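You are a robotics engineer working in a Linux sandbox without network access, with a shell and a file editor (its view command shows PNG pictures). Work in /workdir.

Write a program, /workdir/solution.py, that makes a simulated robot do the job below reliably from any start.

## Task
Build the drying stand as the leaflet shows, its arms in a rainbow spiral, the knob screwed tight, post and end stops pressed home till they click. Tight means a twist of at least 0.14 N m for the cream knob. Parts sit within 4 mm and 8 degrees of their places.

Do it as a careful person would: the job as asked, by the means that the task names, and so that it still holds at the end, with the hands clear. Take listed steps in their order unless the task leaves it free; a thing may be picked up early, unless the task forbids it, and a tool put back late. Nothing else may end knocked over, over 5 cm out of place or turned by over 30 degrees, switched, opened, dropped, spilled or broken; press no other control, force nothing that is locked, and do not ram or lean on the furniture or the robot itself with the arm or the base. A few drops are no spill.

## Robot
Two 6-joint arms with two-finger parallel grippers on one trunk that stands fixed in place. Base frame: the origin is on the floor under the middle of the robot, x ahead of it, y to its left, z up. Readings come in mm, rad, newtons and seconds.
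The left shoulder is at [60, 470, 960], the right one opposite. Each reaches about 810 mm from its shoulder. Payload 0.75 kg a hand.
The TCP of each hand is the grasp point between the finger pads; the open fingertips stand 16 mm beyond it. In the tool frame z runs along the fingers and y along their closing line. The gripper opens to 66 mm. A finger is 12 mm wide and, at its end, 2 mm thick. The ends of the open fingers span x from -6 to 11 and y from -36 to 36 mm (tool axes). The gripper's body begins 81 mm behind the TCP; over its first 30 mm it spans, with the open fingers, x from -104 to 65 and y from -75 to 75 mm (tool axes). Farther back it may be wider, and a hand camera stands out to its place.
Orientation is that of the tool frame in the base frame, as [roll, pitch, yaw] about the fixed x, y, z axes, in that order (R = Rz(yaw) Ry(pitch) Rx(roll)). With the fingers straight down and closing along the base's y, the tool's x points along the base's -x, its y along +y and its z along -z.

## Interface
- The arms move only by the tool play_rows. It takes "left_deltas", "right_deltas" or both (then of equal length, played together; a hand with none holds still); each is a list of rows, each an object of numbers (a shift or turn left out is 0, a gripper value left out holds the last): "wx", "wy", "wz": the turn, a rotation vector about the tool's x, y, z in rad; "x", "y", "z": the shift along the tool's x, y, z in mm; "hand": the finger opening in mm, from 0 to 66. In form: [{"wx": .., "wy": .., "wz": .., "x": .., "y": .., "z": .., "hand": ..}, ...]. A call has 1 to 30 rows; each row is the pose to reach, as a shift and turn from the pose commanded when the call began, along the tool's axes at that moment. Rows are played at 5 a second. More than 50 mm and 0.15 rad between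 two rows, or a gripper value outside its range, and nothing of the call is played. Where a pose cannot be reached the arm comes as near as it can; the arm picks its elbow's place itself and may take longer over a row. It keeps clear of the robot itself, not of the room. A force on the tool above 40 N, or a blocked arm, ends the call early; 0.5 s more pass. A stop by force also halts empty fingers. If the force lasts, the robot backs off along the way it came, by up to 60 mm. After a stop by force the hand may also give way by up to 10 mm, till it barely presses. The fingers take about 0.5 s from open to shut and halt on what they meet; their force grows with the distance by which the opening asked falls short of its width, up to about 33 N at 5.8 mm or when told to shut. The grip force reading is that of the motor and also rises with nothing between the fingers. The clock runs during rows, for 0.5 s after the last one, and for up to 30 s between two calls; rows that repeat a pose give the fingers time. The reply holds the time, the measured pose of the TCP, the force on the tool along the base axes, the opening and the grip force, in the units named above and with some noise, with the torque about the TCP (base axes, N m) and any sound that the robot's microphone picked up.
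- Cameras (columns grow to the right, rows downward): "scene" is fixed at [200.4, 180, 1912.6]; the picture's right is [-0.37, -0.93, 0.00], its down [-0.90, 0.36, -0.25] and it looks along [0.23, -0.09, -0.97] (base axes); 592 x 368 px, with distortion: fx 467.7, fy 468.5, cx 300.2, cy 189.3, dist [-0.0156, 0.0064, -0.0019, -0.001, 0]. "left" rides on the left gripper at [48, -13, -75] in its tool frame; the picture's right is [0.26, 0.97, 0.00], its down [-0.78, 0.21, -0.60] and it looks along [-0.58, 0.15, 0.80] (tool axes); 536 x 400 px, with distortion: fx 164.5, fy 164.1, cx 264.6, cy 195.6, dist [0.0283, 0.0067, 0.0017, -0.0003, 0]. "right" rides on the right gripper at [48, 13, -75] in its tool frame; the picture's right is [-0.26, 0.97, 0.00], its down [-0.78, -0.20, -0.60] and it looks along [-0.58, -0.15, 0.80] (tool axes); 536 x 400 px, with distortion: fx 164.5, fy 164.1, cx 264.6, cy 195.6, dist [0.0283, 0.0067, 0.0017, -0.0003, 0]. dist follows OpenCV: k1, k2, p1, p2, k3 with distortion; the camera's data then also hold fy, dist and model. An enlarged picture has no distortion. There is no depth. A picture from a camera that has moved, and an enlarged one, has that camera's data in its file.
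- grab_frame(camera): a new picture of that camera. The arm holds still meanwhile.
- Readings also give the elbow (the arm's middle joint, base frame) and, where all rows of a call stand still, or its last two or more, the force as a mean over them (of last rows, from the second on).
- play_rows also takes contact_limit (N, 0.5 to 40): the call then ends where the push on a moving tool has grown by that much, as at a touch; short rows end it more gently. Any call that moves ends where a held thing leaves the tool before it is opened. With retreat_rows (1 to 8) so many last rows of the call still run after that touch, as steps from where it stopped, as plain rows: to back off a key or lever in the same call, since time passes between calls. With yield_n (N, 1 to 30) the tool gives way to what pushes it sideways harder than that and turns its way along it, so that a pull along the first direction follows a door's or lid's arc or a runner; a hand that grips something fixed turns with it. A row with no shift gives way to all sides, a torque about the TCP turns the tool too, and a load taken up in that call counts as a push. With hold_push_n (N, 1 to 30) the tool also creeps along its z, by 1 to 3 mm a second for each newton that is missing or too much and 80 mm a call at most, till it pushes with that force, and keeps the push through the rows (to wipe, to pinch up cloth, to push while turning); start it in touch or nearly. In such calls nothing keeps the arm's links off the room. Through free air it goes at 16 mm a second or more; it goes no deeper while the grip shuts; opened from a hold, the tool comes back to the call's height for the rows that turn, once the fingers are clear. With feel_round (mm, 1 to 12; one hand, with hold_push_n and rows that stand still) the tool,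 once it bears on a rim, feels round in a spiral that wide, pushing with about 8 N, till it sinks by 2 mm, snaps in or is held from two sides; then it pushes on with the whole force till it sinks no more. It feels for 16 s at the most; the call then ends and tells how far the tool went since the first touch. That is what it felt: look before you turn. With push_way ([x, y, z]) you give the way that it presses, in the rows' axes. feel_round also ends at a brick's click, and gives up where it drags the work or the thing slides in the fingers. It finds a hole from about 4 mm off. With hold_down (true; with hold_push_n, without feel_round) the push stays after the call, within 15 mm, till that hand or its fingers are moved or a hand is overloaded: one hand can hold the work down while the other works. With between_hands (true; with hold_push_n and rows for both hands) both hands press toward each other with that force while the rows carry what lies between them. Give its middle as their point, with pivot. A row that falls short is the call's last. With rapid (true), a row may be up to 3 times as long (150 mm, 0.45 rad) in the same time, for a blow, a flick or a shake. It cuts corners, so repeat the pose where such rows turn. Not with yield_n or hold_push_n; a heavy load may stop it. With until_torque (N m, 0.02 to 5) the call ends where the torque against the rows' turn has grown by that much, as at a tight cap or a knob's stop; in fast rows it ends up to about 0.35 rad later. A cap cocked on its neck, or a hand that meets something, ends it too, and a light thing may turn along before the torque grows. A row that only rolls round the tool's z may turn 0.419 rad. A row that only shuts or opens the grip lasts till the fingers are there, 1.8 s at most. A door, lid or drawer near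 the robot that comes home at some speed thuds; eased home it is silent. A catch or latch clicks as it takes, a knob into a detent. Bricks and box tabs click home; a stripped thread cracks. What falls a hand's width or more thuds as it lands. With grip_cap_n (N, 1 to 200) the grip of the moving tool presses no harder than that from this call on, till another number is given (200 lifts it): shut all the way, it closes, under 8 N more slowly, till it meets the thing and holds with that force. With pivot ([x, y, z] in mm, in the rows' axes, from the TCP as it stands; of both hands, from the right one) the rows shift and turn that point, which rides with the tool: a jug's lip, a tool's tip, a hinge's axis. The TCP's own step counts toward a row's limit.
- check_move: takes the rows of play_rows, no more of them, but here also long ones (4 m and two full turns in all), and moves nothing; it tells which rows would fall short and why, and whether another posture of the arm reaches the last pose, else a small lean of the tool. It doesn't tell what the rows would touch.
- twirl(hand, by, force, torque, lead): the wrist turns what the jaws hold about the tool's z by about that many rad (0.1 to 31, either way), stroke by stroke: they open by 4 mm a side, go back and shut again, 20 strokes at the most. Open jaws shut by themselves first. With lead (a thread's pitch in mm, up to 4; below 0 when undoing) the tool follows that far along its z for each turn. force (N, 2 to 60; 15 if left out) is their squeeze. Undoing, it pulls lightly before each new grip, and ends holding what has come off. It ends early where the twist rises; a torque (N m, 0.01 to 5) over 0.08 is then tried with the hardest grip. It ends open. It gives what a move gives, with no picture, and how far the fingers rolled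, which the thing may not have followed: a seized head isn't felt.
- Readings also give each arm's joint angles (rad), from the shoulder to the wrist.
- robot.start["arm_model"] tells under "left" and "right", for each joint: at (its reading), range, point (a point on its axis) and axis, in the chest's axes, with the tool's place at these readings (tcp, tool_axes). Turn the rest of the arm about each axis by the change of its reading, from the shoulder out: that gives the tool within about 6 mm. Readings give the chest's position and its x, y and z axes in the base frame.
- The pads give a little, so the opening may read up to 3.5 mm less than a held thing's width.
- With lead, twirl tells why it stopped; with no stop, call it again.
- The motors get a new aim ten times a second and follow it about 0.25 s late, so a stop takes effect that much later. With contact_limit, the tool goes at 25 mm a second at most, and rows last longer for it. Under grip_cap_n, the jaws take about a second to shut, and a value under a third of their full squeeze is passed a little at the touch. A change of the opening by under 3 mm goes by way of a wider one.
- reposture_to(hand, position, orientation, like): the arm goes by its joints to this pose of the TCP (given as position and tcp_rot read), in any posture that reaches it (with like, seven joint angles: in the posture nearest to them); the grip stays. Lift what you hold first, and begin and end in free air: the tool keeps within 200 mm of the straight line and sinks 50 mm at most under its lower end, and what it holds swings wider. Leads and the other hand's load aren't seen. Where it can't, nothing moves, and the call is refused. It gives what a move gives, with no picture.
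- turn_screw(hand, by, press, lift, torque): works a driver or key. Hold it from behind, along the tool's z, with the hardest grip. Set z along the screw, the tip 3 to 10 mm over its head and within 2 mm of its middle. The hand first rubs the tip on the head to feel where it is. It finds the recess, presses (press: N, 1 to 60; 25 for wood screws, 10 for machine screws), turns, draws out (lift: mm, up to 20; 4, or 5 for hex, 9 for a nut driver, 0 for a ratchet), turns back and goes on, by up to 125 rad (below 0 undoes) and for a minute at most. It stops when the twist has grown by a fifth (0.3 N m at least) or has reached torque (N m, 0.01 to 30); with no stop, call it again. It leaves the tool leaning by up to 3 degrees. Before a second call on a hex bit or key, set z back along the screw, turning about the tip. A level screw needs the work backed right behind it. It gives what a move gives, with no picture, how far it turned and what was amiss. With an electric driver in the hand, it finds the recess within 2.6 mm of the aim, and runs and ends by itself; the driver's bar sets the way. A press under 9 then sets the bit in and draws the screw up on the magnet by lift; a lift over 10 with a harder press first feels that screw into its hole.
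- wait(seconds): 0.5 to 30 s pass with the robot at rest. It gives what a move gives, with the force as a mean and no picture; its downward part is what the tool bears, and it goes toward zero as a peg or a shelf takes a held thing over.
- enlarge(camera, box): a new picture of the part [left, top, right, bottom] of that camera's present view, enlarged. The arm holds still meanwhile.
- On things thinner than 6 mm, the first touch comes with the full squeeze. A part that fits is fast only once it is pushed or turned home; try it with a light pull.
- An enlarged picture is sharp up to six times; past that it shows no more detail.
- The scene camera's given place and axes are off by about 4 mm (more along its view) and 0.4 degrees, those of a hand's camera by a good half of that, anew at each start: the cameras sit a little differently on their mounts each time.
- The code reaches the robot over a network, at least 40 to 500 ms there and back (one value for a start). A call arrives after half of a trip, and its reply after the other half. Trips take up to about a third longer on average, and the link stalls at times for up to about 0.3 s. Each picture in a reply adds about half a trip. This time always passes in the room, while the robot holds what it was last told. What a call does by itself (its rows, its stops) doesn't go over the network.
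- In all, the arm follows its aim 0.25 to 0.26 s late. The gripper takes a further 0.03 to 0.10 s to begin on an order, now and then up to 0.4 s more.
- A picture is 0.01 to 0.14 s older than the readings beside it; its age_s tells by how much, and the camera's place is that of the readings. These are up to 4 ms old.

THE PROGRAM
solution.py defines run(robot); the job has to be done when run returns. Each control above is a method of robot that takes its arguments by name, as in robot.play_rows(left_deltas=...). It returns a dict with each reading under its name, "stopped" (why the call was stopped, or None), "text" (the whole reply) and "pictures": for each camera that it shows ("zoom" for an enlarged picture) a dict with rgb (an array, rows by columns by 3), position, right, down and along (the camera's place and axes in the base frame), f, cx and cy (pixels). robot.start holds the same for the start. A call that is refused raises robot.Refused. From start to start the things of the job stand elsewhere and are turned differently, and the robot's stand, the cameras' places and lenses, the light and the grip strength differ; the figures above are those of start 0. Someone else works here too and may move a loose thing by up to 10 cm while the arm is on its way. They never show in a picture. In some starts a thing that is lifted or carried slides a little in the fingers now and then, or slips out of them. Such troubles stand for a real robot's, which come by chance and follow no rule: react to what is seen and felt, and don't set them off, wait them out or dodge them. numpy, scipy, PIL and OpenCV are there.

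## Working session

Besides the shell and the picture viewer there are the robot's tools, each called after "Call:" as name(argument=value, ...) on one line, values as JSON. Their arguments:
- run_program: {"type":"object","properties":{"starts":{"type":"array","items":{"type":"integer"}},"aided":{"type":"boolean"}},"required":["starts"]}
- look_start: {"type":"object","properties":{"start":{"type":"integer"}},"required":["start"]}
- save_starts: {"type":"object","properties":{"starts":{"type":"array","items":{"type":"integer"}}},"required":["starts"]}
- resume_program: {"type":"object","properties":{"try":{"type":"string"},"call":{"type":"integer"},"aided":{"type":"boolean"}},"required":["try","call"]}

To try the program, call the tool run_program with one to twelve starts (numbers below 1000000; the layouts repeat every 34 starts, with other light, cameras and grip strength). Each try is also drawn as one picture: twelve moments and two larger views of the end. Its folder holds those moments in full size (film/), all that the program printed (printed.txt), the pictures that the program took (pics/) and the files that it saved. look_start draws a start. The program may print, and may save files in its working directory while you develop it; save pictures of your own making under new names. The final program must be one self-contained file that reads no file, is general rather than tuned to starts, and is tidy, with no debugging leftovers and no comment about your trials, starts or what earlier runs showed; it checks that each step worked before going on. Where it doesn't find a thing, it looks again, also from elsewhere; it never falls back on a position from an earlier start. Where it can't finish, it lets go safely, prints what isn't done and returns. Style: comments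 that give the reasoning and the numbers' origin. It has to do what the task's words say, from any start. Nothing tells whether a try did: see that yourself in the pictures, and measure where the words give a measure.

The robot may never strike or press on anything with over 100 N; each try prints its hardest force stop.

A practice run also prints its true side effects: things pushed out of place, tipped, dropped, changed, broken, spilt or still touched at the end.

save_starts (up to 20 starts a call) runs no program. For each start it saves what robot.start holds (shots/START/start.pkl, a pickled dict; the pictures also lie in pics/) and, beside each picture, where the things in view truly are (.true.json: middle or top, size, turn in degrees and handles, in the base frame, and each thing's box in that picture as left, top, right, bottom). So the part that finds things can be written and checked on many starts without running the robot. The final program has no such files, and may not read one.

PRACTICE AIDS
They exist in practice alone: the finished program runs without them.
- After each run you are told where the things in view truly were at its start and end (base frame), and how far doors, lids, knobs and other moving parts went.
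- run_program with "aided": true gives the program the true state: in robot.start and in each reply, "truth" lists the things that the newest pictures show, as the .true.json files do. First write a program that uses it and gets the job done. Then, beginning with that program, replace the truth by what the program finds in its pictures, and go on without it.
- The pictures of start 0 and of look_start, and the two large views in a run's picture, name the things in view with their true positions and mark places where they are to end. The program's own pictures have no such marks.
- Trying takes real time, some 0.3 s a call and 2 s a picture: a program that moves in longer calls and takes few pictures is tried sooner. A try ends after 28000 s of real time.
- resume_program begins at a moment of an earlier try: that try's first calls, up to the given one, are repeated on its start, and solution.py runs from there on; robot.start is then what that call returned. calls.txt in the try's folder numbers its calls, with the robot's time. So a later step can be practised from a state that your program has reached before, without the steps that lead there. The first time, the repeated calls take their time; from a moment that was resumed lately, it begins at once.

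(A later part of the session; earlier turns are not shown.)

```bash
cd /workdir; python3 - <<'EOF'
import cv2,numpy as np
ims=[]
for s in [34,36,39,40,42,43,45,46,47,49,50,51]:
    im=cv2.imread(f'runs/073_start{s}/film.png'); im=im[600:,690:1230].copy()
    cv2.putText(im,str(s),(5,390),0,1,(0,255,255),2); ims.append(cv2.resize(im,None,fx=.8,fy=.8,interpolation=cv2.INTER_AREA))
cv2.imwrite('/tmp/a.png',np.vstack([np.hstack(ims[i:i+4]) for i in (0,4,8)]))
EOF
for s in 32 56 37 44 33 38 41 48; do echo "== $s"; grep "  knob \|tighten\|pop\|reseat\|stroke" runs/071_start$s/log.txt | awk '/tighten/{printf "%s:%s ",$3,$5; next} /knob/{printf "\nK%s ",$6; next} /stroke/{printf "S(%s,%s,%s) ",$3,$4,$5; next} {printf "%s %s %s ",$1,$3,$4}' | tail -n 4; echo; awk '/STEP red arm/{f=1} f&&/  base/{n++; if(n%2==0) printf "%s ",$7}' runs/071_start$s/log.txt; echo; done
```

```text
== 32
K2.4] S(False,2.70,0.11) 
K1.3] S(False,2.69,0.11) 
K0.1] S(True,2.08,-0.11) 
K-0.7] -2.71:11.0] -2.71:18.0] -2.71:15.0] -2.70:12.0] -2.70:18.0] 
0.2] 0.4] 0.5] -1.4] -3.1] -2.4] 
== 56
K1.9] S(False,2.69,0.12) 
K0.9] S(False,2.69,0.09) 
K-0.3] S(True,-0.83,-0.21) 
K-0.7] -2.70:-5.5] -2.69:9.5] -2.68:9.5] -2.67:4.5] -2.66:13.5] -2.66:9.5] -2.65:11.5] -2.64:10.5] -2.63:4.5] -2.62:-2.5] -2.60:2.5] -2.60:-0.5] -2.58:9.5] -2.58:7.5] -2.57:4.5] -2.56:2.5] -2.55:9.5] -2.54:9.5] -2.53:11.5] -2.53:7.5] -2.52:9.5] -2.51:11.5] -2.51:9.5] -2.49:15.5] -2.49:10.5] -2.49:9.5] -2.48:15.5] -2.47:16.5] 
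1.8] 1.3] 0.2] -1.1] -1.7] -1.5] 
== 37
K2.5] S(False,2.69,0.09) 
K1.4] S(False,2.69,0.12) 
K0.6] S(True,1.53,-0.16) 
K-0.2] -2.71:14.0] -2.71:19.0] -2.70:19.0] -2.69:12.0] -2.69:15.0] 
1.5] 1.2] -0.8] -4.0] -3.9] -0.9] 
== 44
K1.5] S(False,2.69,0.05) 
K0.5] S(False,2.69,0.09) 
K-0.5] S(True,-2.58,-0.13) 
K-0.6] -2.70:6.0] -2.69:9.0] -2.68:9.0] -2.67:16.0] -2.67:14.0] -2.66:10.0] -2.66:19.0] -2.65:12.0] -2.64:15.0] 
0.3] 0.1] -0.5] -2.5] -3.1] -2.3] 
== 33
K1.3] S(False,2.69,0.06) 
K0.4] S(False,2.70,0.08) 
K-0.6] S(True,2.06,-0.16) 
K-1.4] -2.70:2.0] -2.69:8.0] -2.68:8.0] -2.67:9.0] -2.66:13.0] -2.66:10.0] -2.65:13.0] -2.64:13.0] -2.64:10.0] -2.63:10.0] -2.63:7.0] -2.61:11.0] -2.60:11.0] -2.60:7.0] -2.59:10.0] -2.59:10.0] -2.57:15.0] -2.57:5.0] -2.56:15.0] -2.55:16.0] 
0.9] -0.2] 0.0] -1.1] 0.5] 0.4] 
== 38
K1.5] S(False,2.69,0.07) 
K0.5] S(False,2.70,0.08) 
K-0.7] S(True,2.12,-0.11) 
K-1.3] -2.69:-6.5] -2.68:-1.5] -2.67:3.5] -2.66:2.5] -2.65:6.5] -2.64:5.5] -2.64:3.5] -2.62:1.5] -2.61:5.5] -2.60:9.5] -2.59:10.5] -2.59:4.5] -2.58:11.5] -2.57:10.5] -2.56:10.5] -2.55:10.5] -2.55:6.5] -2.54:11.5] -2.53:9.5] -2.52:12.5] -2.51:13.5] -2.51:5.5] -2.50:14.5] -2.50:12.5] -2.49:17.5] -2.49:10.5] -2.48:15.5] -2.47:17.5] 
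0.2] 0.0] 0.8] -0.1] -1.3] -0.4] 
== 41
K-1.3] S(True,1.82,-0.19) 
K-2.0] -2.68:15.5] -2.67:6.5] -2.67:12.5] -2.66:9.5] -2.66:17.5] -2.65:9.5] -2.64:16.5] 806 heard: snap, 806 32.30 [-0.3 
K-0.8] 995 [2.7 -0.2 
K-2.2] -2.69:15.5] -2.68:15.5] -2.68:16.5] -2.67:17.5] -2.67:20.5] 
0.0] -0.3] 0.3] -0.3] -1.9] -1.2] 
== 48
K-0.7] S(False,2.69,0.16) 
K-1.6] 731 stopped in S(True,-2.62,-0.20) 
K-1.7] 737 [-1.7 1.2 
K-1.6] -2.70:2.0] -2.69:22.0] -2.69:12.0] -2.69:18.0] -2.68:21.0] 
1.0] 0.1] 0.5] -0.2] 0.4] 0.1] 
```

View /tmp/a.png

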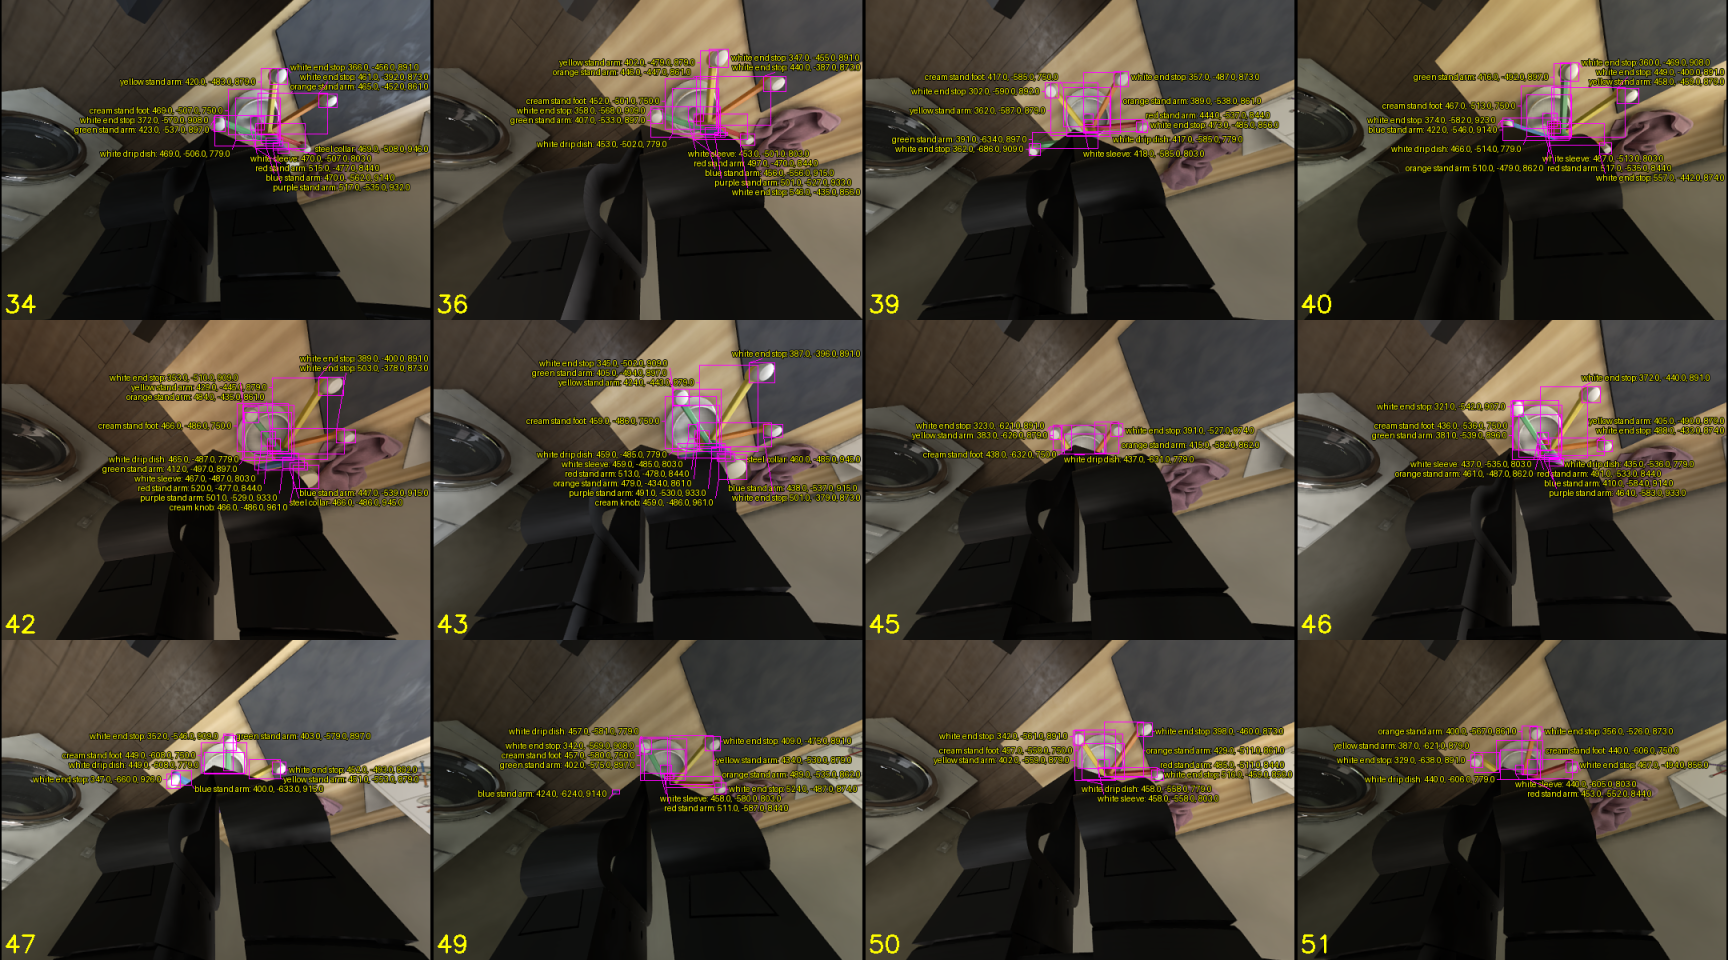

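```bash
cd /workdir; cmp solution.py /tmp/solution_c13b.py && echo same; wc solution.py; ls src; ls -d tries/* 2>/dev/null | tail -30; ls
```

```text
same
  2386  16414 129434 solution.py
__pycache__
a_geometry.py
b_arm.py
c_shapes.py
d_views.py
devlog.py
e_finding.py
f_world.py
g_planning.py
h_hand.py
head.txt
i_job.py
j_stand.py
build.py
dev
kk
kl
ks
kt
lg
mont.py
pics
runs
shots
solution.py
src
start0
```

```bash
cd /workdir; grep -n "def \|^class " src/j_stand.py; grep -n "knob" src/j_stand.py | head -80
```

```text
21:class Builder(Job):
22:    def __init__(self, robot):
30:    def aim(self, part):
66:    def lookouts(self, tool, spike):
90:    def miss(self, seat):
94:    def enter(self, part, seat, entry):
117:    def guide(self, seat, height):
126:    def lower(self, part, seat, entry):
147:    def press_post(self):
155:    def check_peg(self, stop, seat):
173:    def draw_out(self, part, seat, entry):
184:    def look_on_stand(self, part):
206:    def take_again(self, part):
222:    def mount(self, part):
269:    def heed_post(self):
278:    def heed_stop(self, stop):
285:    def regrip(self, wrist, force):
305:    def seat_post(self, undo):
321:    def tighten(self, most):
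338:    def screw(self):
375:    def find_stand(self):
401:    def pinch(self, stop):
430:    def fit_stop(self, stop):
436:    def build(self):
457:    def clear_off(self):
463:    def undone(self):
471:    def work(self):
481:def nearest(goals, pose):
486:def run(robot):
6:CAPTURE = {"post": 1.5, "dish": 4, "sleeve": 4, "arm": 4, "collar": 1.5, "knob": 1.5, "stop": 1.3}
12:LIGHT_GRIP, FIRM_GRIP = 6, 28  # N; the light one slips round the knob below that most
26:        self.fast = set()  # the stops that have clicked home, and the knob once it is tight
28:        self.running = []  # torques felt while the knob runs freely: the wrist's own friction
105:            # A stop that is out of line needs more of its peg; the knob's thread begins 2.5 mm into its hole.
106:            depth = (4.5 if aside < 1 else 6.5) if part.kind == "stop" else 1.2 if part.kind == "knob" and beyond > 2 else 3.5
213:        if part.kind != "post" and (off[2] < HOME or part.kind in ("knob", "stop")):
243:            elif part.kind != "knob":
250:        if part.kind == "knob":  # a first short stroke, so that the thread holds it
272:            self.fast.discard(self.parts["knob"])
286:        """Roll the open fingers to this angle of the wrist and take hold of the knob, right on its axis."""
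287:        hand, knob = self.right, self.parts["knob"]
289:        view = hand.picture(ball(knob.middle, 30))
290:        motion, share, _ = best_of([view], [(knob.shape, knob.pose)], spiral(5, 3), shift(*knob.middle),
292:        note.picture(view, [(knob.shape, motion @ knob.pose)], "knob")  # dev
294:            knob.state, self.stand_astray = "lost", True
295:            raise Trouble("the knob is not on the post")
296:        knob.pose = shift(*(motion @ knob.pose - knob.pose)[:3, 3]) @ knob.pose
297:        note("  knob", share, (knob.pose - self.site @ PLACES["knob"])[:3, 3])  # dev
299:        upright = shift(*carry(knob.pose, 11 * UP)[0]) @ turn(2, heading(hand.tool())) @ turn(0, np.pi) @ shift(*-tips)
306:        """Undo the knob by this angle and press the post back into its catch. A tight knob may keep it
322:        """Twist the stalled knob. Returns the third highest twist, since one reading is good to 0.03 N m only.
324:        The wrist is a spring, and the pads creep over the knob's ribs. So the spring is wound up
339:        """Run the knob down with a light grip, stroke by stroke, and tighten it where it stalls. The
340:        fingers may slip only briefly: rubbing round a fast knob, they walk the stand over the table."""
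341:        hand, knob, height, most = self.right, self.parts["knob"], np.inf, MOST_TWIST
342:        stalled, tight, pressed = knob.state == "fitted", False, False
343:        self.mount(knob)
344:        if np.linalg.norm(carry(hand.tool(), TIP) - knob.middle) > 15:
345:            plan = hand.plan(knob, [knob.pose], 0)
347:                raise Trouble("the knob is out of reach")
349:            hand.close_in(knob, plan[1], WIDTHS["knob"] + 19)
352:            hand.play([np.r_[hand.rest(hand.q)[:5], hand.aim[5]]] * 3, WIDTHS["knob"] + 19, grip_cap_n=200)
354:                # Where it came out only as the hand let up, the knob has run on too far.
359:                self.fast.add(knob)
362:            if stalled or knob.pose[2, 3] > height - 0.4:  # a stroke brings 1.07 mm
369:                stalled, height = hand.roll(WRIST_END - hand.q[5], 0.25, until_torque=0.06), knob.pose[2, 3]
373:        raise Trouble("the knob doesn't get tight")
447:        note("STEP knob")  # dev
453:        if self.heed_post() or self.parts["knob"] not in self.fast:
454:            note("STEP knob again")  # dev
469:                   if p.kind in ("knob", "stop") and p not in self.fast or p.kind == "post" and self.heed_post()])
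```

```bash
cd /workdir; ls runs | tail -8; ls runs/073* | head -40
```

```text
073_start42
073_start43
073_start45
073_start46
073_start47
073_start49
073_start50
073_start51
runs/073_start34:
calls.txt
film
film.png
pics
printed.txt
solution.py

runs/073_start36:
calls.txt
film
film.png
pics
printed.txt
solution.py

runs/073_start39:
calls.txt
film
film.png
pics
printed.txt
solution.py

runs/073_start40:
calls.txt
film
film.png
pics
printed.txt
solution.py

runs/073_start42:
calls.txt
film
film.png
pics
printed.txt
solution.py
```

```bash
cd /workdir; sed -n 1,29p src/j_stand.py; sed -n 220,490p src/j_stand.py
```

```text
from i_job import *

# ------------------------------------------------------- building the stand
SPIKE_SHAPES = {"foot": SHAPES["socket"], "post": SHAPES["stud"], "arm": SHAPES["peg"]}
# How far off a part may be and still be led in by the chamfers (mm).
CAPTURE = {"post": 1.5, "dish": 4, "sleeve": 4, "arm": 4, "collar": 1.5, "knob": 1.5, "stop": 1.3}
HOME = 7  # mm over its seat within which a part counts as down: heights are read up to 4 mm off
TAPER = 25  # mm from the post's top to where its hexagon is full
WRIST_END = 2.7  # rad either way, of the 3.05 that the last joint has
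# A twist of 0.14 N m is asked for, and one of about 0.35 wrenches the post out of its catch.
TIGHT, MOST_TWIST = 0.15, 0.26
LIGHT_GRIP, FIRM_GRIP = 6, 28  # N; the light one slips round the knob below that most
# Tool poses in a stop's frame with one finger on the stop and one under its arm's pad. Pointing
# down by 25 degrees, the fingers press along the line between the two rims that they touch.
PITCHES = np.arange(10, 40, 5) * DEG
PINCHES = np.array([turn(2, bearing) @ shift(z=1) @ pointing(0, np.pi / 2 - pitch, roll) @ shift(z=-7)
                    for bearing in np.arange(0, 360, 15) * DEG for roll in (-np.pi / 2, np.pi / 2) for pitch in PITCHES])
PINCH_OPENING = 62


class Builder(Job):
    def __init__(self, robot):
        super().__init__(robot)
        self.post_out = True  # whether the post is out of its catch
        self.stand_astray = False  # whether it may have been shifted since it was last seen
        self.fast = set()  # the stops that have clicked home, and the knob once it is tight
        self.doubted = set()  # stops that were lifted off again because their peg was not seen
        self.running = []  # torques felt while the knob runs freely: the wrist's own friction

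        return seat

    def mount(self, part):
        """Get a part to its place in the stand, from wherever it is."""
        hand = self.right
        if self.stand_astray:
            self.find_stand()
        if part.state == "lost" and part.pose is not None:
            self.look_on_stand(part)
        seat = None if part.state == "lost" else self.take_again(part)
        if part.state == "fitted":
            return
        threaded, entry = seat is not None, self.seats(part)[1] - HOVER
        if not threaded:
            self.fetch(part)
            note.checkpoint(self, part.name + " held")  # dev
            seat = self.aim(part)
        self.heed_post()
        try:
            if not threaded:
                self.enter(part, seat, entry)
            if part.kind == "stop":
                self.check_peg(part, seat)
            elif part.kind != "knob":
                self.lower(part, seat, entry)
            if part.kind == "post":
                self.press_post()
        except Trouble:
            self.draw_out(part, seat, entry)
            raise
        if part.kind == "knob":  # a first short stroke, so that the thread holds it
            part.pose, part.state, hand.load = hand.tool() @ hand.grip, "fitted", None
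            hand.fingers(0, LIGHT_GRIP)
            hand.push(6)
            hand.roll(min(2.0, WRIST_END - hand.q[5]))
            return self.running.append(hand.moment[2])
        hand.play([hand.rest(hand.q)])
        hand.let_go("fitted")
        if part.kind == "stop":
            self.heed_stop(part)
        part.pose = seat @ shift(z=2 * (part.kind == "stop"))
        hand.look_at(part, [])
        note("  seated", untwist(inv(seat) @ part.pose) / [1, 1, 1, DEG, DEG, DEG])  # dev
        if part.kind != "stop":
            if (part.pose - seat)[2, 3] > HOME:
                part.state = "loose"
                raise Trouble(f"the {part.name} sits too high")
            part.pose = self.seats(part)[0][0]

    def heed_post(self):
        """Whether the post is out of its catch, by the last sound since this was last asked."""
        if "pop" in self.sounds:  # the stack has slackened, even if the catch has taken again
            self.fast.discard(self.parts["knob"])
        if self.sounds:
            self.post_out = self.sounds[-1] == "pop"
            self.sounds.clear()
        return self.post_out

    def heed_stop(self, stop):
        """Whether the stop is home: while it is handled, the first click is its own."""
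        if stop not in self.fast and "snap" in self.sounds:
            self.sounds.remove("snap")
            self.fast.add(stop)
        return stop in self.fast

    def regrip(self, wrist, force):
        """Roll the open fingers to this angle of the wrist and take hold of the knob, right on its axis."""
        hand, knob = self.right, self.parts["knob"]
        hand.roll(wrist - hand.q[5])
        view = hand.picture(ball(knob.middle, 30))
        motion, share, _ = best_of([view], [(knob.shape, knob.pose)], spiral(5, 3), shift(*knob.middle),
                                   [2, 2, 2, 0.003, 0.003, 0.01], [1.5, 1.5, 1, 0.001, 0.001, 0])
        note.picture(view, [(knob.shape, motion @ knob.pose)], "knob")  # dev
        if share < SEEN:
            knob.state, self.stand_astray = "lost", True
            raise Trouble("the knob is not on the post")
        knob.pose = shift(*(motion @ knob.pose - knob.pose)[:3, 3]) @ knob.pose
        note("  knob", share, (knob.pose - self.site @ PLACES["knob"])[:3, 3])  # dev
        tips = np.array([0.0, 0.0, 16.0])  # 11 mm over its underside, so that they stay off the collar
        upright = shift(*carry(knob.pose, 11 * UP)[0]) @ turn(2, heading(hand.tool())) @ turn(0, np.pi) @ shift(*-tips)
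        if lean(inv(upright) @ hand.tool()) > 0.7 * DEG:  # leaning fingers would cock it
            hand.glide(upright, 6, free=False)
        hand.settle(upright, tips, 0.7)
        hand.fingers(0, force)

    def seat_post(self, undo):
        """Undo the knob by this angle and press the post back into its catch. A tight knob may keep it
        from going down that far, and is then undone further, bit by bit. Returns whether it was undone."""
        hand = self.right
        self.regrip(2.5, FIRM_GRIP)
        if undo:
            hand.roll(-undo)
        for step in range(14):
            hand.push(16 + step / 2)
            note("   reseat", hand.force, self.sounds)  # dev
            if not self.heed_post():
                break
            hand.roll(-0.3)
        self.post_out = False  # five times the force that the catch needs: with no click, it was in
        return undo or step

    def tighten(self, most):
        """Twist the stalled knob. Returns the third highest twist, since one reading is good to 0.03 N m only.

        The wrist is a spring, and the pads creep over the knob's ribs. So the spring is wound up
        again and again, each time just so far that the twist can't pass the most that is allowed."""
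        hand, twists = self.right, [0.0] * 3
        hand.fingers(0, FIRM_GRIP)
        hand.push(18)
        for step in range(30):
            hand.roll(max(1000 * (most - max(twists[-1], 0)) / STIFFNESS[5], 0.002), dwell=0)
            twists.append(hand.moment[2] - np.median(self.running))
            note("   tighten", hand.q[5], np.array(twists[-2:]) * 100, hand.force)  # dev
            if sorted(twists)[-3] >= TIGHT and step > 3 or self.heed_post() or step > 10 and max(twists) < 0.07:
                break
        hand.play([hand.rest(hand.q)] * 2)
        return sorted(twists)[-3]

    def screw(self):
        """Run the knob down with a light grip, stroke by stroke, and tighten it where it stalls. The
        fingers may slip only briefly: rubbing round a fast knob, they walk the stand over the table."""
        hand, knob, height, most = self.right, self.parts["knob"], np.inf, MOST_TWIST
        stalled, tight, pressed = knob.state == "fitted", False, False
        self.mount(knob)
        if np.linalg.norm(carry(hand.tool(), TIP) - knob.middle) > 15:
            plan = hand.plan(knob, [knob.pose], 0)
            if not plan:
                raise Trouble("the knob is out of reach")
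            self.stand_astray = True
            hand.close_in(knob, plan[1], WIDTHS["knob"] + 19)
        self.stand_astray = True
        for _ in range(40):
            hand.play([np.r_[hand.rest(hand.q)[:5], hand.aim[5]]] * 3, WIDTHS["knob"] + 19, grip_cap_n=200)
            if self.heed_post():
                # Where it came out only as the hand let up, the knob has run on too far.
                stalled = not self.seat_post(0.6 * pressed) and stalled
                tight, pressed, height = False, True, np.inf
                continue
            if tight:
                self.fast.add(knob)
                return hand.glide(hand.tool() @ shift(z=-40), 8)
            self.regrip(-WRIST_END, LIGHT_GRIP)
            if stalled or knob.pose[2, 3] > height - 0.4:  # a stroke brings 1.07 mm
                twist = self.tighten(most)
                pressed = not self.heed_post()
                tight, stalled, height = twist >= TIGHT, twist > 0.05, np.inf
                most += 0.03 * (stalled and pressed and not tight)
            else:
                hand.push(7)
                stalled, height = hand.roll(WRIST_END - hand.q[5], 0.25, until_torque=0.06), knob.pose[2, 3]
                note("  stroke", stalled, hand.q[5], hand.moment[2], hand.force, hand.opening, self.sounds)  # dev
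                self.running += [] if stalled else [hand.moment[2]]
                pressed = False
        raise Trouble("the knob doesn't get tight")

    def find_stand(self):
        """See where the stand is now, and how it is turned."""
        hand, foot = self.right, self.parts["foot"]
        self.call(hand)
        fitted = [p for p in self.parts.values() if p.state == "fitted"]
        top = np.r_[self.site[:2, 3], max(p.pose[2, 3] for p in fitted) - 40 * (len(fitted) > 4)]
        views = hand.look_round(top, 230, 2)
        foot.state = "lost"
        self.world.search(views, ["foot"], [top[:2] - 200, top[:2] + 200], 0.45)
        foot.state = "fitted"
        keyed = [(p.shape, p.pose) for p in fitted if p.kind in ("arm", "post")] or [(foot.shape, self.site)]
        turns = turn(2, np.array(sorted(range(-28, 29, 4), key=abs)) * DEG)
        motion, share, _ = best_of(views, keyed, shift(*foot.pose[:2, 3]) @ turns @ shift(*-self.site[:2, 3]), self.site,
                                   [3, 3, 0.01, 1e-4, 1e-4, 0.05], [2, 2, 0, 0, 0, 0.02])
        foot.pose = self.site
        note("stand", share, (motion @ self.site - self.site)[:3, 3], heading(motion) / DEG)  # dev
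        for view in views: note.picture(view, [(s, motion @ p) for s, p in keyed], "stand")  # dev
        if share < SEEN - 0.05:
            raise Trouble("the stand is not to be seen")
        for part in fitted:
            part.pose = motion @ part.pose
        if len(fitted) == 1:
            hand.read_socket(foot)
        self.site, self.stand_astray = foot.pose, False
        self.kept_free = [(Shape().block(OVERHANG, 50), foot.pose)]

    def pinch(self, stop):
        """Press a stop home between finger and thumb. Pressed from above alone, its arm would
        lever the post out of its catch."""
        hand, things = self.right, self.world.others(stop, self.base_of(stop))
        upright = shift(*stop.pose[:3, 3])
        q = hand.solve(np.stack([upright @ PINCHES @ shift(z=-STAND_OFF), upright @ PINCHES], 1))
        costs = hand.strain(q).max(1) + np.resize(((PITCHES - 22 * DEG) / (15 * DEG)) ** 2, len(q))
        costs = costs + 0.2 * np.abs(q[:, 0] - hand.q).sum(1) + hand.whims(len(q))
        arm = self.base_of(stop)
        bar = (Shape().block(4.1, 12.1, b=(ARM_LENGTH - 18, 0)), arm.pose)
        for k in np.nonzero(np.isfinite(costs))[0]:
            costs[k] += max(20 - hand.room(np.linspace(*q[k], 4), PINCH_OPENING, [*things, bar]).min(), 0) ** 2 / 40
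        k = np.nan_to_num(costs, nan=np.inf).argmin()
        note("pinch", stop.name, costs[k], k // 12 * 15, k % 12, q[k, 1] / DEG)  # dev
        if not costs[k] < 12:
            raise Trouble(f"the fingers can't get round the {stop.name}")
        stop.pose = upright
        hand.close_in(stop, PINCHES[k], PINCH_OPENING, 1.2)
        hand.centre(stop.pose @ PINCHES[k])
        self.heed_post()
        for force in (10, 20, 30):
            if not self.heed_stop(stop):
                hand.fingers(0, force)
                note("  pinched", hand.opening, hand.force, self.sounds)  # dev
        hand.fingers(PINCH_OPENING)
        hand.glide(hand.tool() @ shift(z=-STAND_OFF), 8)
        if not self.heed_stop(stop):
            raise Trouble(f"the {stop.name} doesn't click")

    def fit_stop(self, stop):
        if stop not in self.fast:
            self.mount(stop)
        if stop not in self.fast:  # it may have clicked as it was put on
            self.pinch(stop)

    def build(self):
        """Go through the leaflet's steps."""
        self.persist(self.survey)
        for part in map(self.parts.get, PLACES):
            with contextlib.suppress(*self.mishaps):  # it is looked for again in its turn
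                self.ready(part)
        note.checkpoint(self, "surveyed")  # dev
        self.persist(self.place_foot)
        for name in ("post", "dish", "sleeve", *HUES, "collar"):
            note("STEP", name)  # dev
            self.persist(self.mount, self.parts[name])
        note("STEP knob")  # dev
        self.persist(self.screw)
        for stop in map(self.parts.get, 2 * STOPS):  # one that fails has a second turn after the others
            note("STEP", stop.name)  # dev
            with contextlib.suppress(Trouble):
                self.persist(self.fit_stop, stop)
        if self.heed_post() or self.parts["knob"] not in self.fast:
            note("STEP knob again")  # dev
            self.persist(self.screw)

    def clear_off(self):
        """Set down whatever is held, and take both hands away."""
        for step in (self.ready, self.left.park, self.right.park):
            with contextlib.suppress(Trouble):
                self.persist(step)

    def undone(self):
        """What the leaflet asks for and is not known to be so."""
        parts = list(map(self.parts.get, PLACES))
        fitted = [p for p in parts if p.state == "fitted"]
        return ([f"the {p.name} is not in its place" for p in parts if p not in fitted]
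                + [f"the {p.name} is not fast" for p in fitted
                   if p.kind in ("knob", "stop") and p not in self.fast or p.kind == "post" and self.heed_post()])

    def work(self):
        try:
            self.build()
        except Trouble as why:
            print(f"Giving up: {why}.")
        self.clear_off()
        undone = self.undone()
        print(f"Not done: {'; '.join(undone)}." if undone else "The drying stand is built.")


def nearest(goals, pose):
    """Of poses that differ by a turn, the one most like this."""
    return min(goals, key=lambda goal: np.abs(goal - pose)[:3, :3].sum())


def run(robot):
    Builder(robot).work()
```

```bash
cd /workdir; grep -n "PLACES\|RAINBOW\|PEG" src/c_shapes.py | head -30; sed -n 1,200p src/c_shapes.py; cat dev/dims.json | head -60
```

```text
146:ARM_LENGTH, HUB_HEIGHT, PAD_HEIGHT, PEG_TOP = 114.5, 18.0, 12.6, 21.5
150:PEG = [(0, 0), (8.7, 0), (8.7, PAD_HEIGHT), (3.15, PAD_HEIGHT), (3.15, 19.5), (2, PEG_TOP), (0, PEG_TOP)]
156:    shape.turned(PEG, x=ARM_LENGTH, smooth=[4])
160:    shape.block(15, HUB_HEIGHT).block(4.1, 12.1, b=(ARM_LENGTH, 0)).block(8.7, PEG_TOP, (ARM_LENGTH, 0))
178:    "peg": Shape().turned(PEG, x=ARM_LENGTH, smooth=[4]),
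from b_arm import *

# ------------------------------------------------------------------ shapes


class Shape:
    """What a thing looks like: its sharp edges, its round sides, and solids that hide what is behind."""

    def __init__(self):
        self.edges = np.zeros((0, 13))  # point, tangent, the normals of both faces, hollow or not
        self.sides, self.solids, self.blocks = [], [], []

    def block(self, radius, top, a=(0, 0), b=None):
        """Room that the thing takes up: an upright cylinder, drawn out from a to b."""
        self.blocks.append((np.array(a, float), np.array(a if b is None else b, float), radius, top))
        return self

    def distance(self, points):
        """How far points in the shape's own frame are from its blocks; below zero inside."""
        gaps = []
        for a, b, radius, top in self.blocks:
            along = np.clip((points[..., :2] - a) @ (b - a) / ((b - a) @ (b - a) + 1e-9), 0, 1)
            aside = np.linalg.norm(points[..., :2] - a - along[..., None] * (b - a), axis=-1) - radius
            above = np.abs(points[..., 2] - top / 2) - top / 2
            gaps.append(np.where((aside > 0) & (above > 0), np.hypot(aside, above), np.maximum(aside, above)))
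        return np.min(gaps, axis=0)

    def add_edge(self, points, tangent, normal_a, normal_b, hollow=False):
        columns = [np.broadcast_to(v, points.shape) for v in (points, tangent, normal_a, normal_b)]
        self.edges = np.r_[self.edges, np.c_[(*columns, np.full(len(points), float(hollow)))]]

    def line(self, a, b, normal_a=UP, normal_b=UP, step=1.2):
        a, b = np.array(a, float), np.array(b, float)
        length = np.linalg.norm(b - a)
        count = int(np.clip(length / step, 2, 40))  # few on long edges, so that the ends count too
        self.add_edge(a + np.outer((np.arange(count) + 0.5) / count, b - a), (b - a) / length,
                      normal_a, normal_b)
        return self

    def solid(self, corners, inset=0.15):
        """A convex solid, a little inside the true one so that it doesn't hide its own edges."""
        planes = np.unique(ConvexHull(corners).equations.round(4), axis=0)
        self.solids.append((planes[:, :3], planes[:, 3] + inset, np.array(corners, float)))
        return self

    def turned(self, profile, x=0.0, hexagon=False, smooth=(), solid=True):
        """A round body or a hexagon with a flat facing x. The profile (radius, height) runs
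        outwards, up and inwards; its ends only give normals, and smooth names corners with no edge."""
        profile = np.array(profile, float)
        runs = np.diff(profile, axis=0)
        normals = np.c_[runs[:, 1], -runs[:, 0]] / np.linalg.norm(runs, axis=1)[:, None]
        middle = np.array([x, 0.0, 0.0])

        def swept(pair, angle):
            return np.stack(np.broadcast_arrays(pair[0] * np.cos(angle), pair[0] * np.sin(angle), pair[1]), -1)

        flats = np.arange(6) * 60 * DEG
        corners = profile / [np.cos(30 * DEG), 1]
        for i in set(range(1, len(profile) - 1)) - set(smooth):
            if hexagon:
                for a in flats:
                    self.line(swept(corners[i], a - 30 * DEG), swept(corners[i], a + 30 * DEG),
                              swept(normals[i - 1], a), swept(normals[i], a))
            else:
                a = np.linspace(0, 2 * np.pi, int(np.clip(7 * profile[i, 0], 24, 160)), endpoint=False)
                hollow = runs[i - 1, 0] * runs[i, 1] < runs[i - 1, 1] * runs[i, 0]
                self.add_edge(middle + swept(profile[i], a), swept((1, 0), a + np.pi / 2),
                              swept(normals[i - 1], a), swept(normals[i], a), hollow)
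        for i in np.nonzero(runs[:, 1] > 1.3)[0]:
            if hexagon:
                for a in flats:
                    self.line(swept(corners[i], a + 30 * DEG), swept(corners[i + 1], a + 30 * DEG),
                              swept(normals[i], a), swept(normals[i], a + 60 * DEG))
                rings = [swept(p, flats + 30 * DEG) for p in corners[i:i + 2]]
            else:
                self.sides.append((middle, profile[i], profile[i + 1]))
                rings = [middle + swept(p, np.arange(16) * np.pi / 8) for p in profile[i:i + 2]]
            if solid:
                self.solid(np.concatenate(rings))
        return self

    def outline(self, eye):
        """Points and tangents of the edges that face the eye, all in the shape's own frame."""
        sight = eye - self.edges[:, :3]
        sight /= np.linalg.norm(sight, axis=1)[:, None]
        facing = np.stack([(sight * self.edges[:, k:k + 3]).sum(1) for k in (6, 9)])
        seen = np.where(self.edges[:, 12] > 0, facing.min(0) > 0.05, facing.max(0) > 0.02)
        rows = [self.edges[seen, :6]]
        for middle, low, high in self.sides:
            e = eye - middle
            slope = (high[0] - low[0]) / (high[1] - low[1])
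            ratio = (low[0] + slope * (e[2] - low[1])) / max(np.hypot(e[0], e[1]), 1e-6)
            if abs(ratio) < 0.98:
                count = max(int(high[1] - low[1]), 1)
                for a in np.arctan2(e[1], e[0]) + np.array([-1, 1]) * np.arccos(ratio):
                    start, end = (middle + [r * np.cos(a), r * np.sin(a), z] for r, z in (low, high))
                    rows.append(np.c_[start + np.outer((np.arange(count) + 0.5) / count, end - start),
                                      np.tile((end - start) / np.linalg.norm(end - start), (count, 1))])
        rows = np.concatenate(rows)
        rows = rows[~self.hides(rows[:, :3], eye)]
        return rows[:, :3], rows[:, 3:]

    def hides(self, points, eye):
        hidden = np.zeros(len(points), bool)
        for normals, offsets, _ in self.solids:
            height = points @ normals.T + offsets
            rise = normals @ eye + offsets - height
            with np.errstate(divide="ignore", invalid="ignore"):
                crossing = -height / rise
            enters = np.where(rise < 0, crossing, 0).max(1, initial=0)
            hidden |= enters < np.where(rise >= 0, crossing, 1).min(1, initial=1)
        return hidden

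    def middle(self):
        return (self.edges[:, :3].min(0) + self.edges[:, :3].max(0)) / 2

    def radius(self):
        return np.linalg.norm(self.edges[:, :3] - self.middle, axis=1).max()


def box(low, high):
    return np.array(list(itertools.product(*zip(low, high))), float)


# A finger from its tip up, 1 mm larger than it is: the tool's z, its x from and to, its thickness.
FINGER = np.array([(17.5, -7.5, 8.5, 3.2), (-30, -22, 16.5, 22.5), (-38, -25, 18, 24), (-41, -26, 24.5, 25),
                   (-49, -28, 28, 25.5), (-57, -24, 25, 25.5), (-76, -19, 22, 25.5)])


def finger_points(sections, opening):
    """Points round these sections of a finger. Its pad slopes by 4 degrees: shut, only the tips touch."""
    return np.array([(x, opening / 2 + y, z) for z, back, front, thick in sections
                     for x in (back, 0, front) for y in (0.06 * (16 - z) - 0.3, thick)])


def fingers_shape(opening):
    shape = Shape()
    for corners in (finger_points(FINGER[:3], opening), finger_points(FINGER[2:], opening)):
        shape.solid(corners, 0).solid(corners * [1, -1, 1], 0)
    return shape


# The kit, measured in enlarged pictures (mm). Each origin is the middle of the underside.
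ARM_LENGTH, HUB_HEIGHT, PAD_HEIGHT, PEG_TOP = 114.5, 18.0, 12.6, 21.5
BOSS_HEIGHT, POST_LENGTH, STUD_START = 40.0, 214.0, 195.5
MAT_SIZE, MAT_TOP, TABLE_TOP = np.array([360.0, 850.0]), 736.0, 730.0
STUD = [(4, 194), (4, STUD_START), (4, 212.8), (2.9, POST_LENGTH), (0, POST_LENGTH)]
PEG = [(0, 0), (8.7, 0), (8.7, PAD_HEIGHT), (3.15, PAD_HEIGHT), (3.15, 19.5), (2, PEG_TOP), (0, PEG_TOP)]


def arm_shape():
    shape = Shape().turned([(0, 0), (15, 0), (15, 17.3), (14.4, 17.9), (0, 17.9)])
    shape.turned([(9, 17.9), (7.26, 17.9), (7.26, 0)], hexagon=True)
    shape.turned(PEG, x=ARM_LENGTH, smooth=[4])
    for side in (-1, 1):
        shape.line((16, side * 4.1, 12.1), (104, side * 4.1, 12.1), (0, side, 0), UP, step=2)
        shape.line((16, side * 4.1, 0), (104, side * 4.1, 0), (0, side, 0), -UP, step=2)
    shape.block(15, HUB_HEIGHT).block(4.1, 12.1, b=(ARM_LENGTH, 0)).block(8.7, PEG_TOP, (ARM_LENGTH, 0))
    return shape.solid(box((10, -4.1, -0.1), (107, 4.1, 12.1)))


def plate_shape(size, height):
    shape = Shape()
    corners = np.array([(-1, -1, 1), (1, -1, 1), (1, 1, 1), (-1, 1, 1)]) * np.r_[np.divide(size, 2), height]
    for a, b in zip(corners, np.roll(corners, 1, axis=0)):
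        shape.line(a, b, step=2)
    return shape


SHAPES = {
    "foot": Shape().turned([(0, 1.8), (70, 1.8), (70, 11.1), (19, 14), (17.06, 39), (16.06, 40), (0, 40)], smooth=[3])
    .turned([(9, 40), (7.27, 40), (7.27, 35)], hexagon=True).block(70, 13).block(18.5, BOSS_HEIGHT),
    "post": Shape().turned([(0, 0), (5.7, 0), (7, 2), (7, 189), (4.2, STUD_START), (0, STUD_START)], hexagon=True)
    .turned(STUD, smooth=[1]).block(8, 192).block(4, POST_LENGTH),
    "stud": Shape().turned(STUD, smooth=[1]),
    "peg": Shape().turned(PEG, x=ARM_LENGTH, smooth=[4]),
    "dish": Shape().turned([(0, 1.9), (56, 1.9), (57, 18), (53.85, 18), (51.85, 3), (8.6, 3), (8.6, 0)],
                           smooth=[4], solid=False).block(57, 18)
    .solid([(54 * np.cos(a), 54 * np.sin(a), z) for a in np.arange(16) * np.pi / 8 for z in (0, 2.9)]),
    "sleeve": Shape().turned([(8.6, 5), (8.6, 0), (12.4, 0), (13, 0.6), (13, 59.4), (12.4, 60), (8.6, 60), (8.6, 55)])
    .block(13, 60),
    "arm": arm_shape(),
    "collar": Shape().turned([(4.5, 3), (4.5, 0.6), (5.1, 0), (14.4, 0), (15, 0.6), (15, 8.4), (14.4, 9), (5.1, 9),
                              (4.5, 8.4), (4.5, 5)]).block(15, 9),
    "knob": Shape().turned([(0, 1.8), (16.15, 1.8), (16.15, 20), (14.9, 22), (0, 22)], smooth=[2]).block(16.7, 22),
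    "stop": Shape().turned([(0, 1.2), (9.5, 1.2), (9.5, 16), (8.07, 19.5), (0, 19.5)], smooth=[2]).block(9.5, 19.5),
    "socket": Shape().turned([(17.06, 39), (16.06, 40), (7.27, 40)]).turned([(9, 40), (7.27, 40), (7.27, 35)], hexagon=True),
    "cradle": plate_shape((214, 44), 3).block(24, 3, (-90, 0), (90, 0))
    .block(6.5, 25, (-62, -16), (-62, 16)).block(6.5, 25, (62, -16), (62, 16)),
    "mat": plate_shape(MAT_SIZE, 0),
}


class Scenery(Shape):
    """Room round the mat that other things may take up, in the mat's frame. Low things lie 20 mm
    or more behind it, a tray stands left of it, and the leaflet leans back by over 20 degrees."""

    def __init__(self):
{"fR": 70, "fe": 11.086, "fr1": 62, "fz1": 12, "bz": 14, "bR0": 18.992, "bR1": 17.062, "bc": 1, "fH": 40, "fhex": 7.269, "hR": 15.025, "hH": 17.9, "hc": 0.6, "hhex": 7.259, "L": 114.509, "bw": 4.112, "bh": 12.117, "pR": 8.723, "pH": 12.585, "gR": 3.151, "gz": 19.48, "gr": 2.025, "gH": 21.517, "sR": 9.479, "sz": 16, "sr": 8.071, "sH": 19.5, "kR": 17, "kz": 21, "kr": 15, "kH": 24, "cR": 15, "cH": 9, "cr": 4.301, "cc": 0.6, "vR": 13, "vH": 60.02, "vr": 8.6, "vc": 0.6, "dR": 57, "dR0": 56, "dH": 18, "dr": 53.85, "dh": 8.6, "df": 3, "ph": 7, "p0": 5.7, "pz0": 2, "pz1": 189, "pz2": 195.5, "p2": 4.175, "tR": 3.9, "tz": 212.5, "tr": 2.7, "PL": 214, "dz0": 1.9, "fz0": 1.802, "sz0": 1.2}
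```

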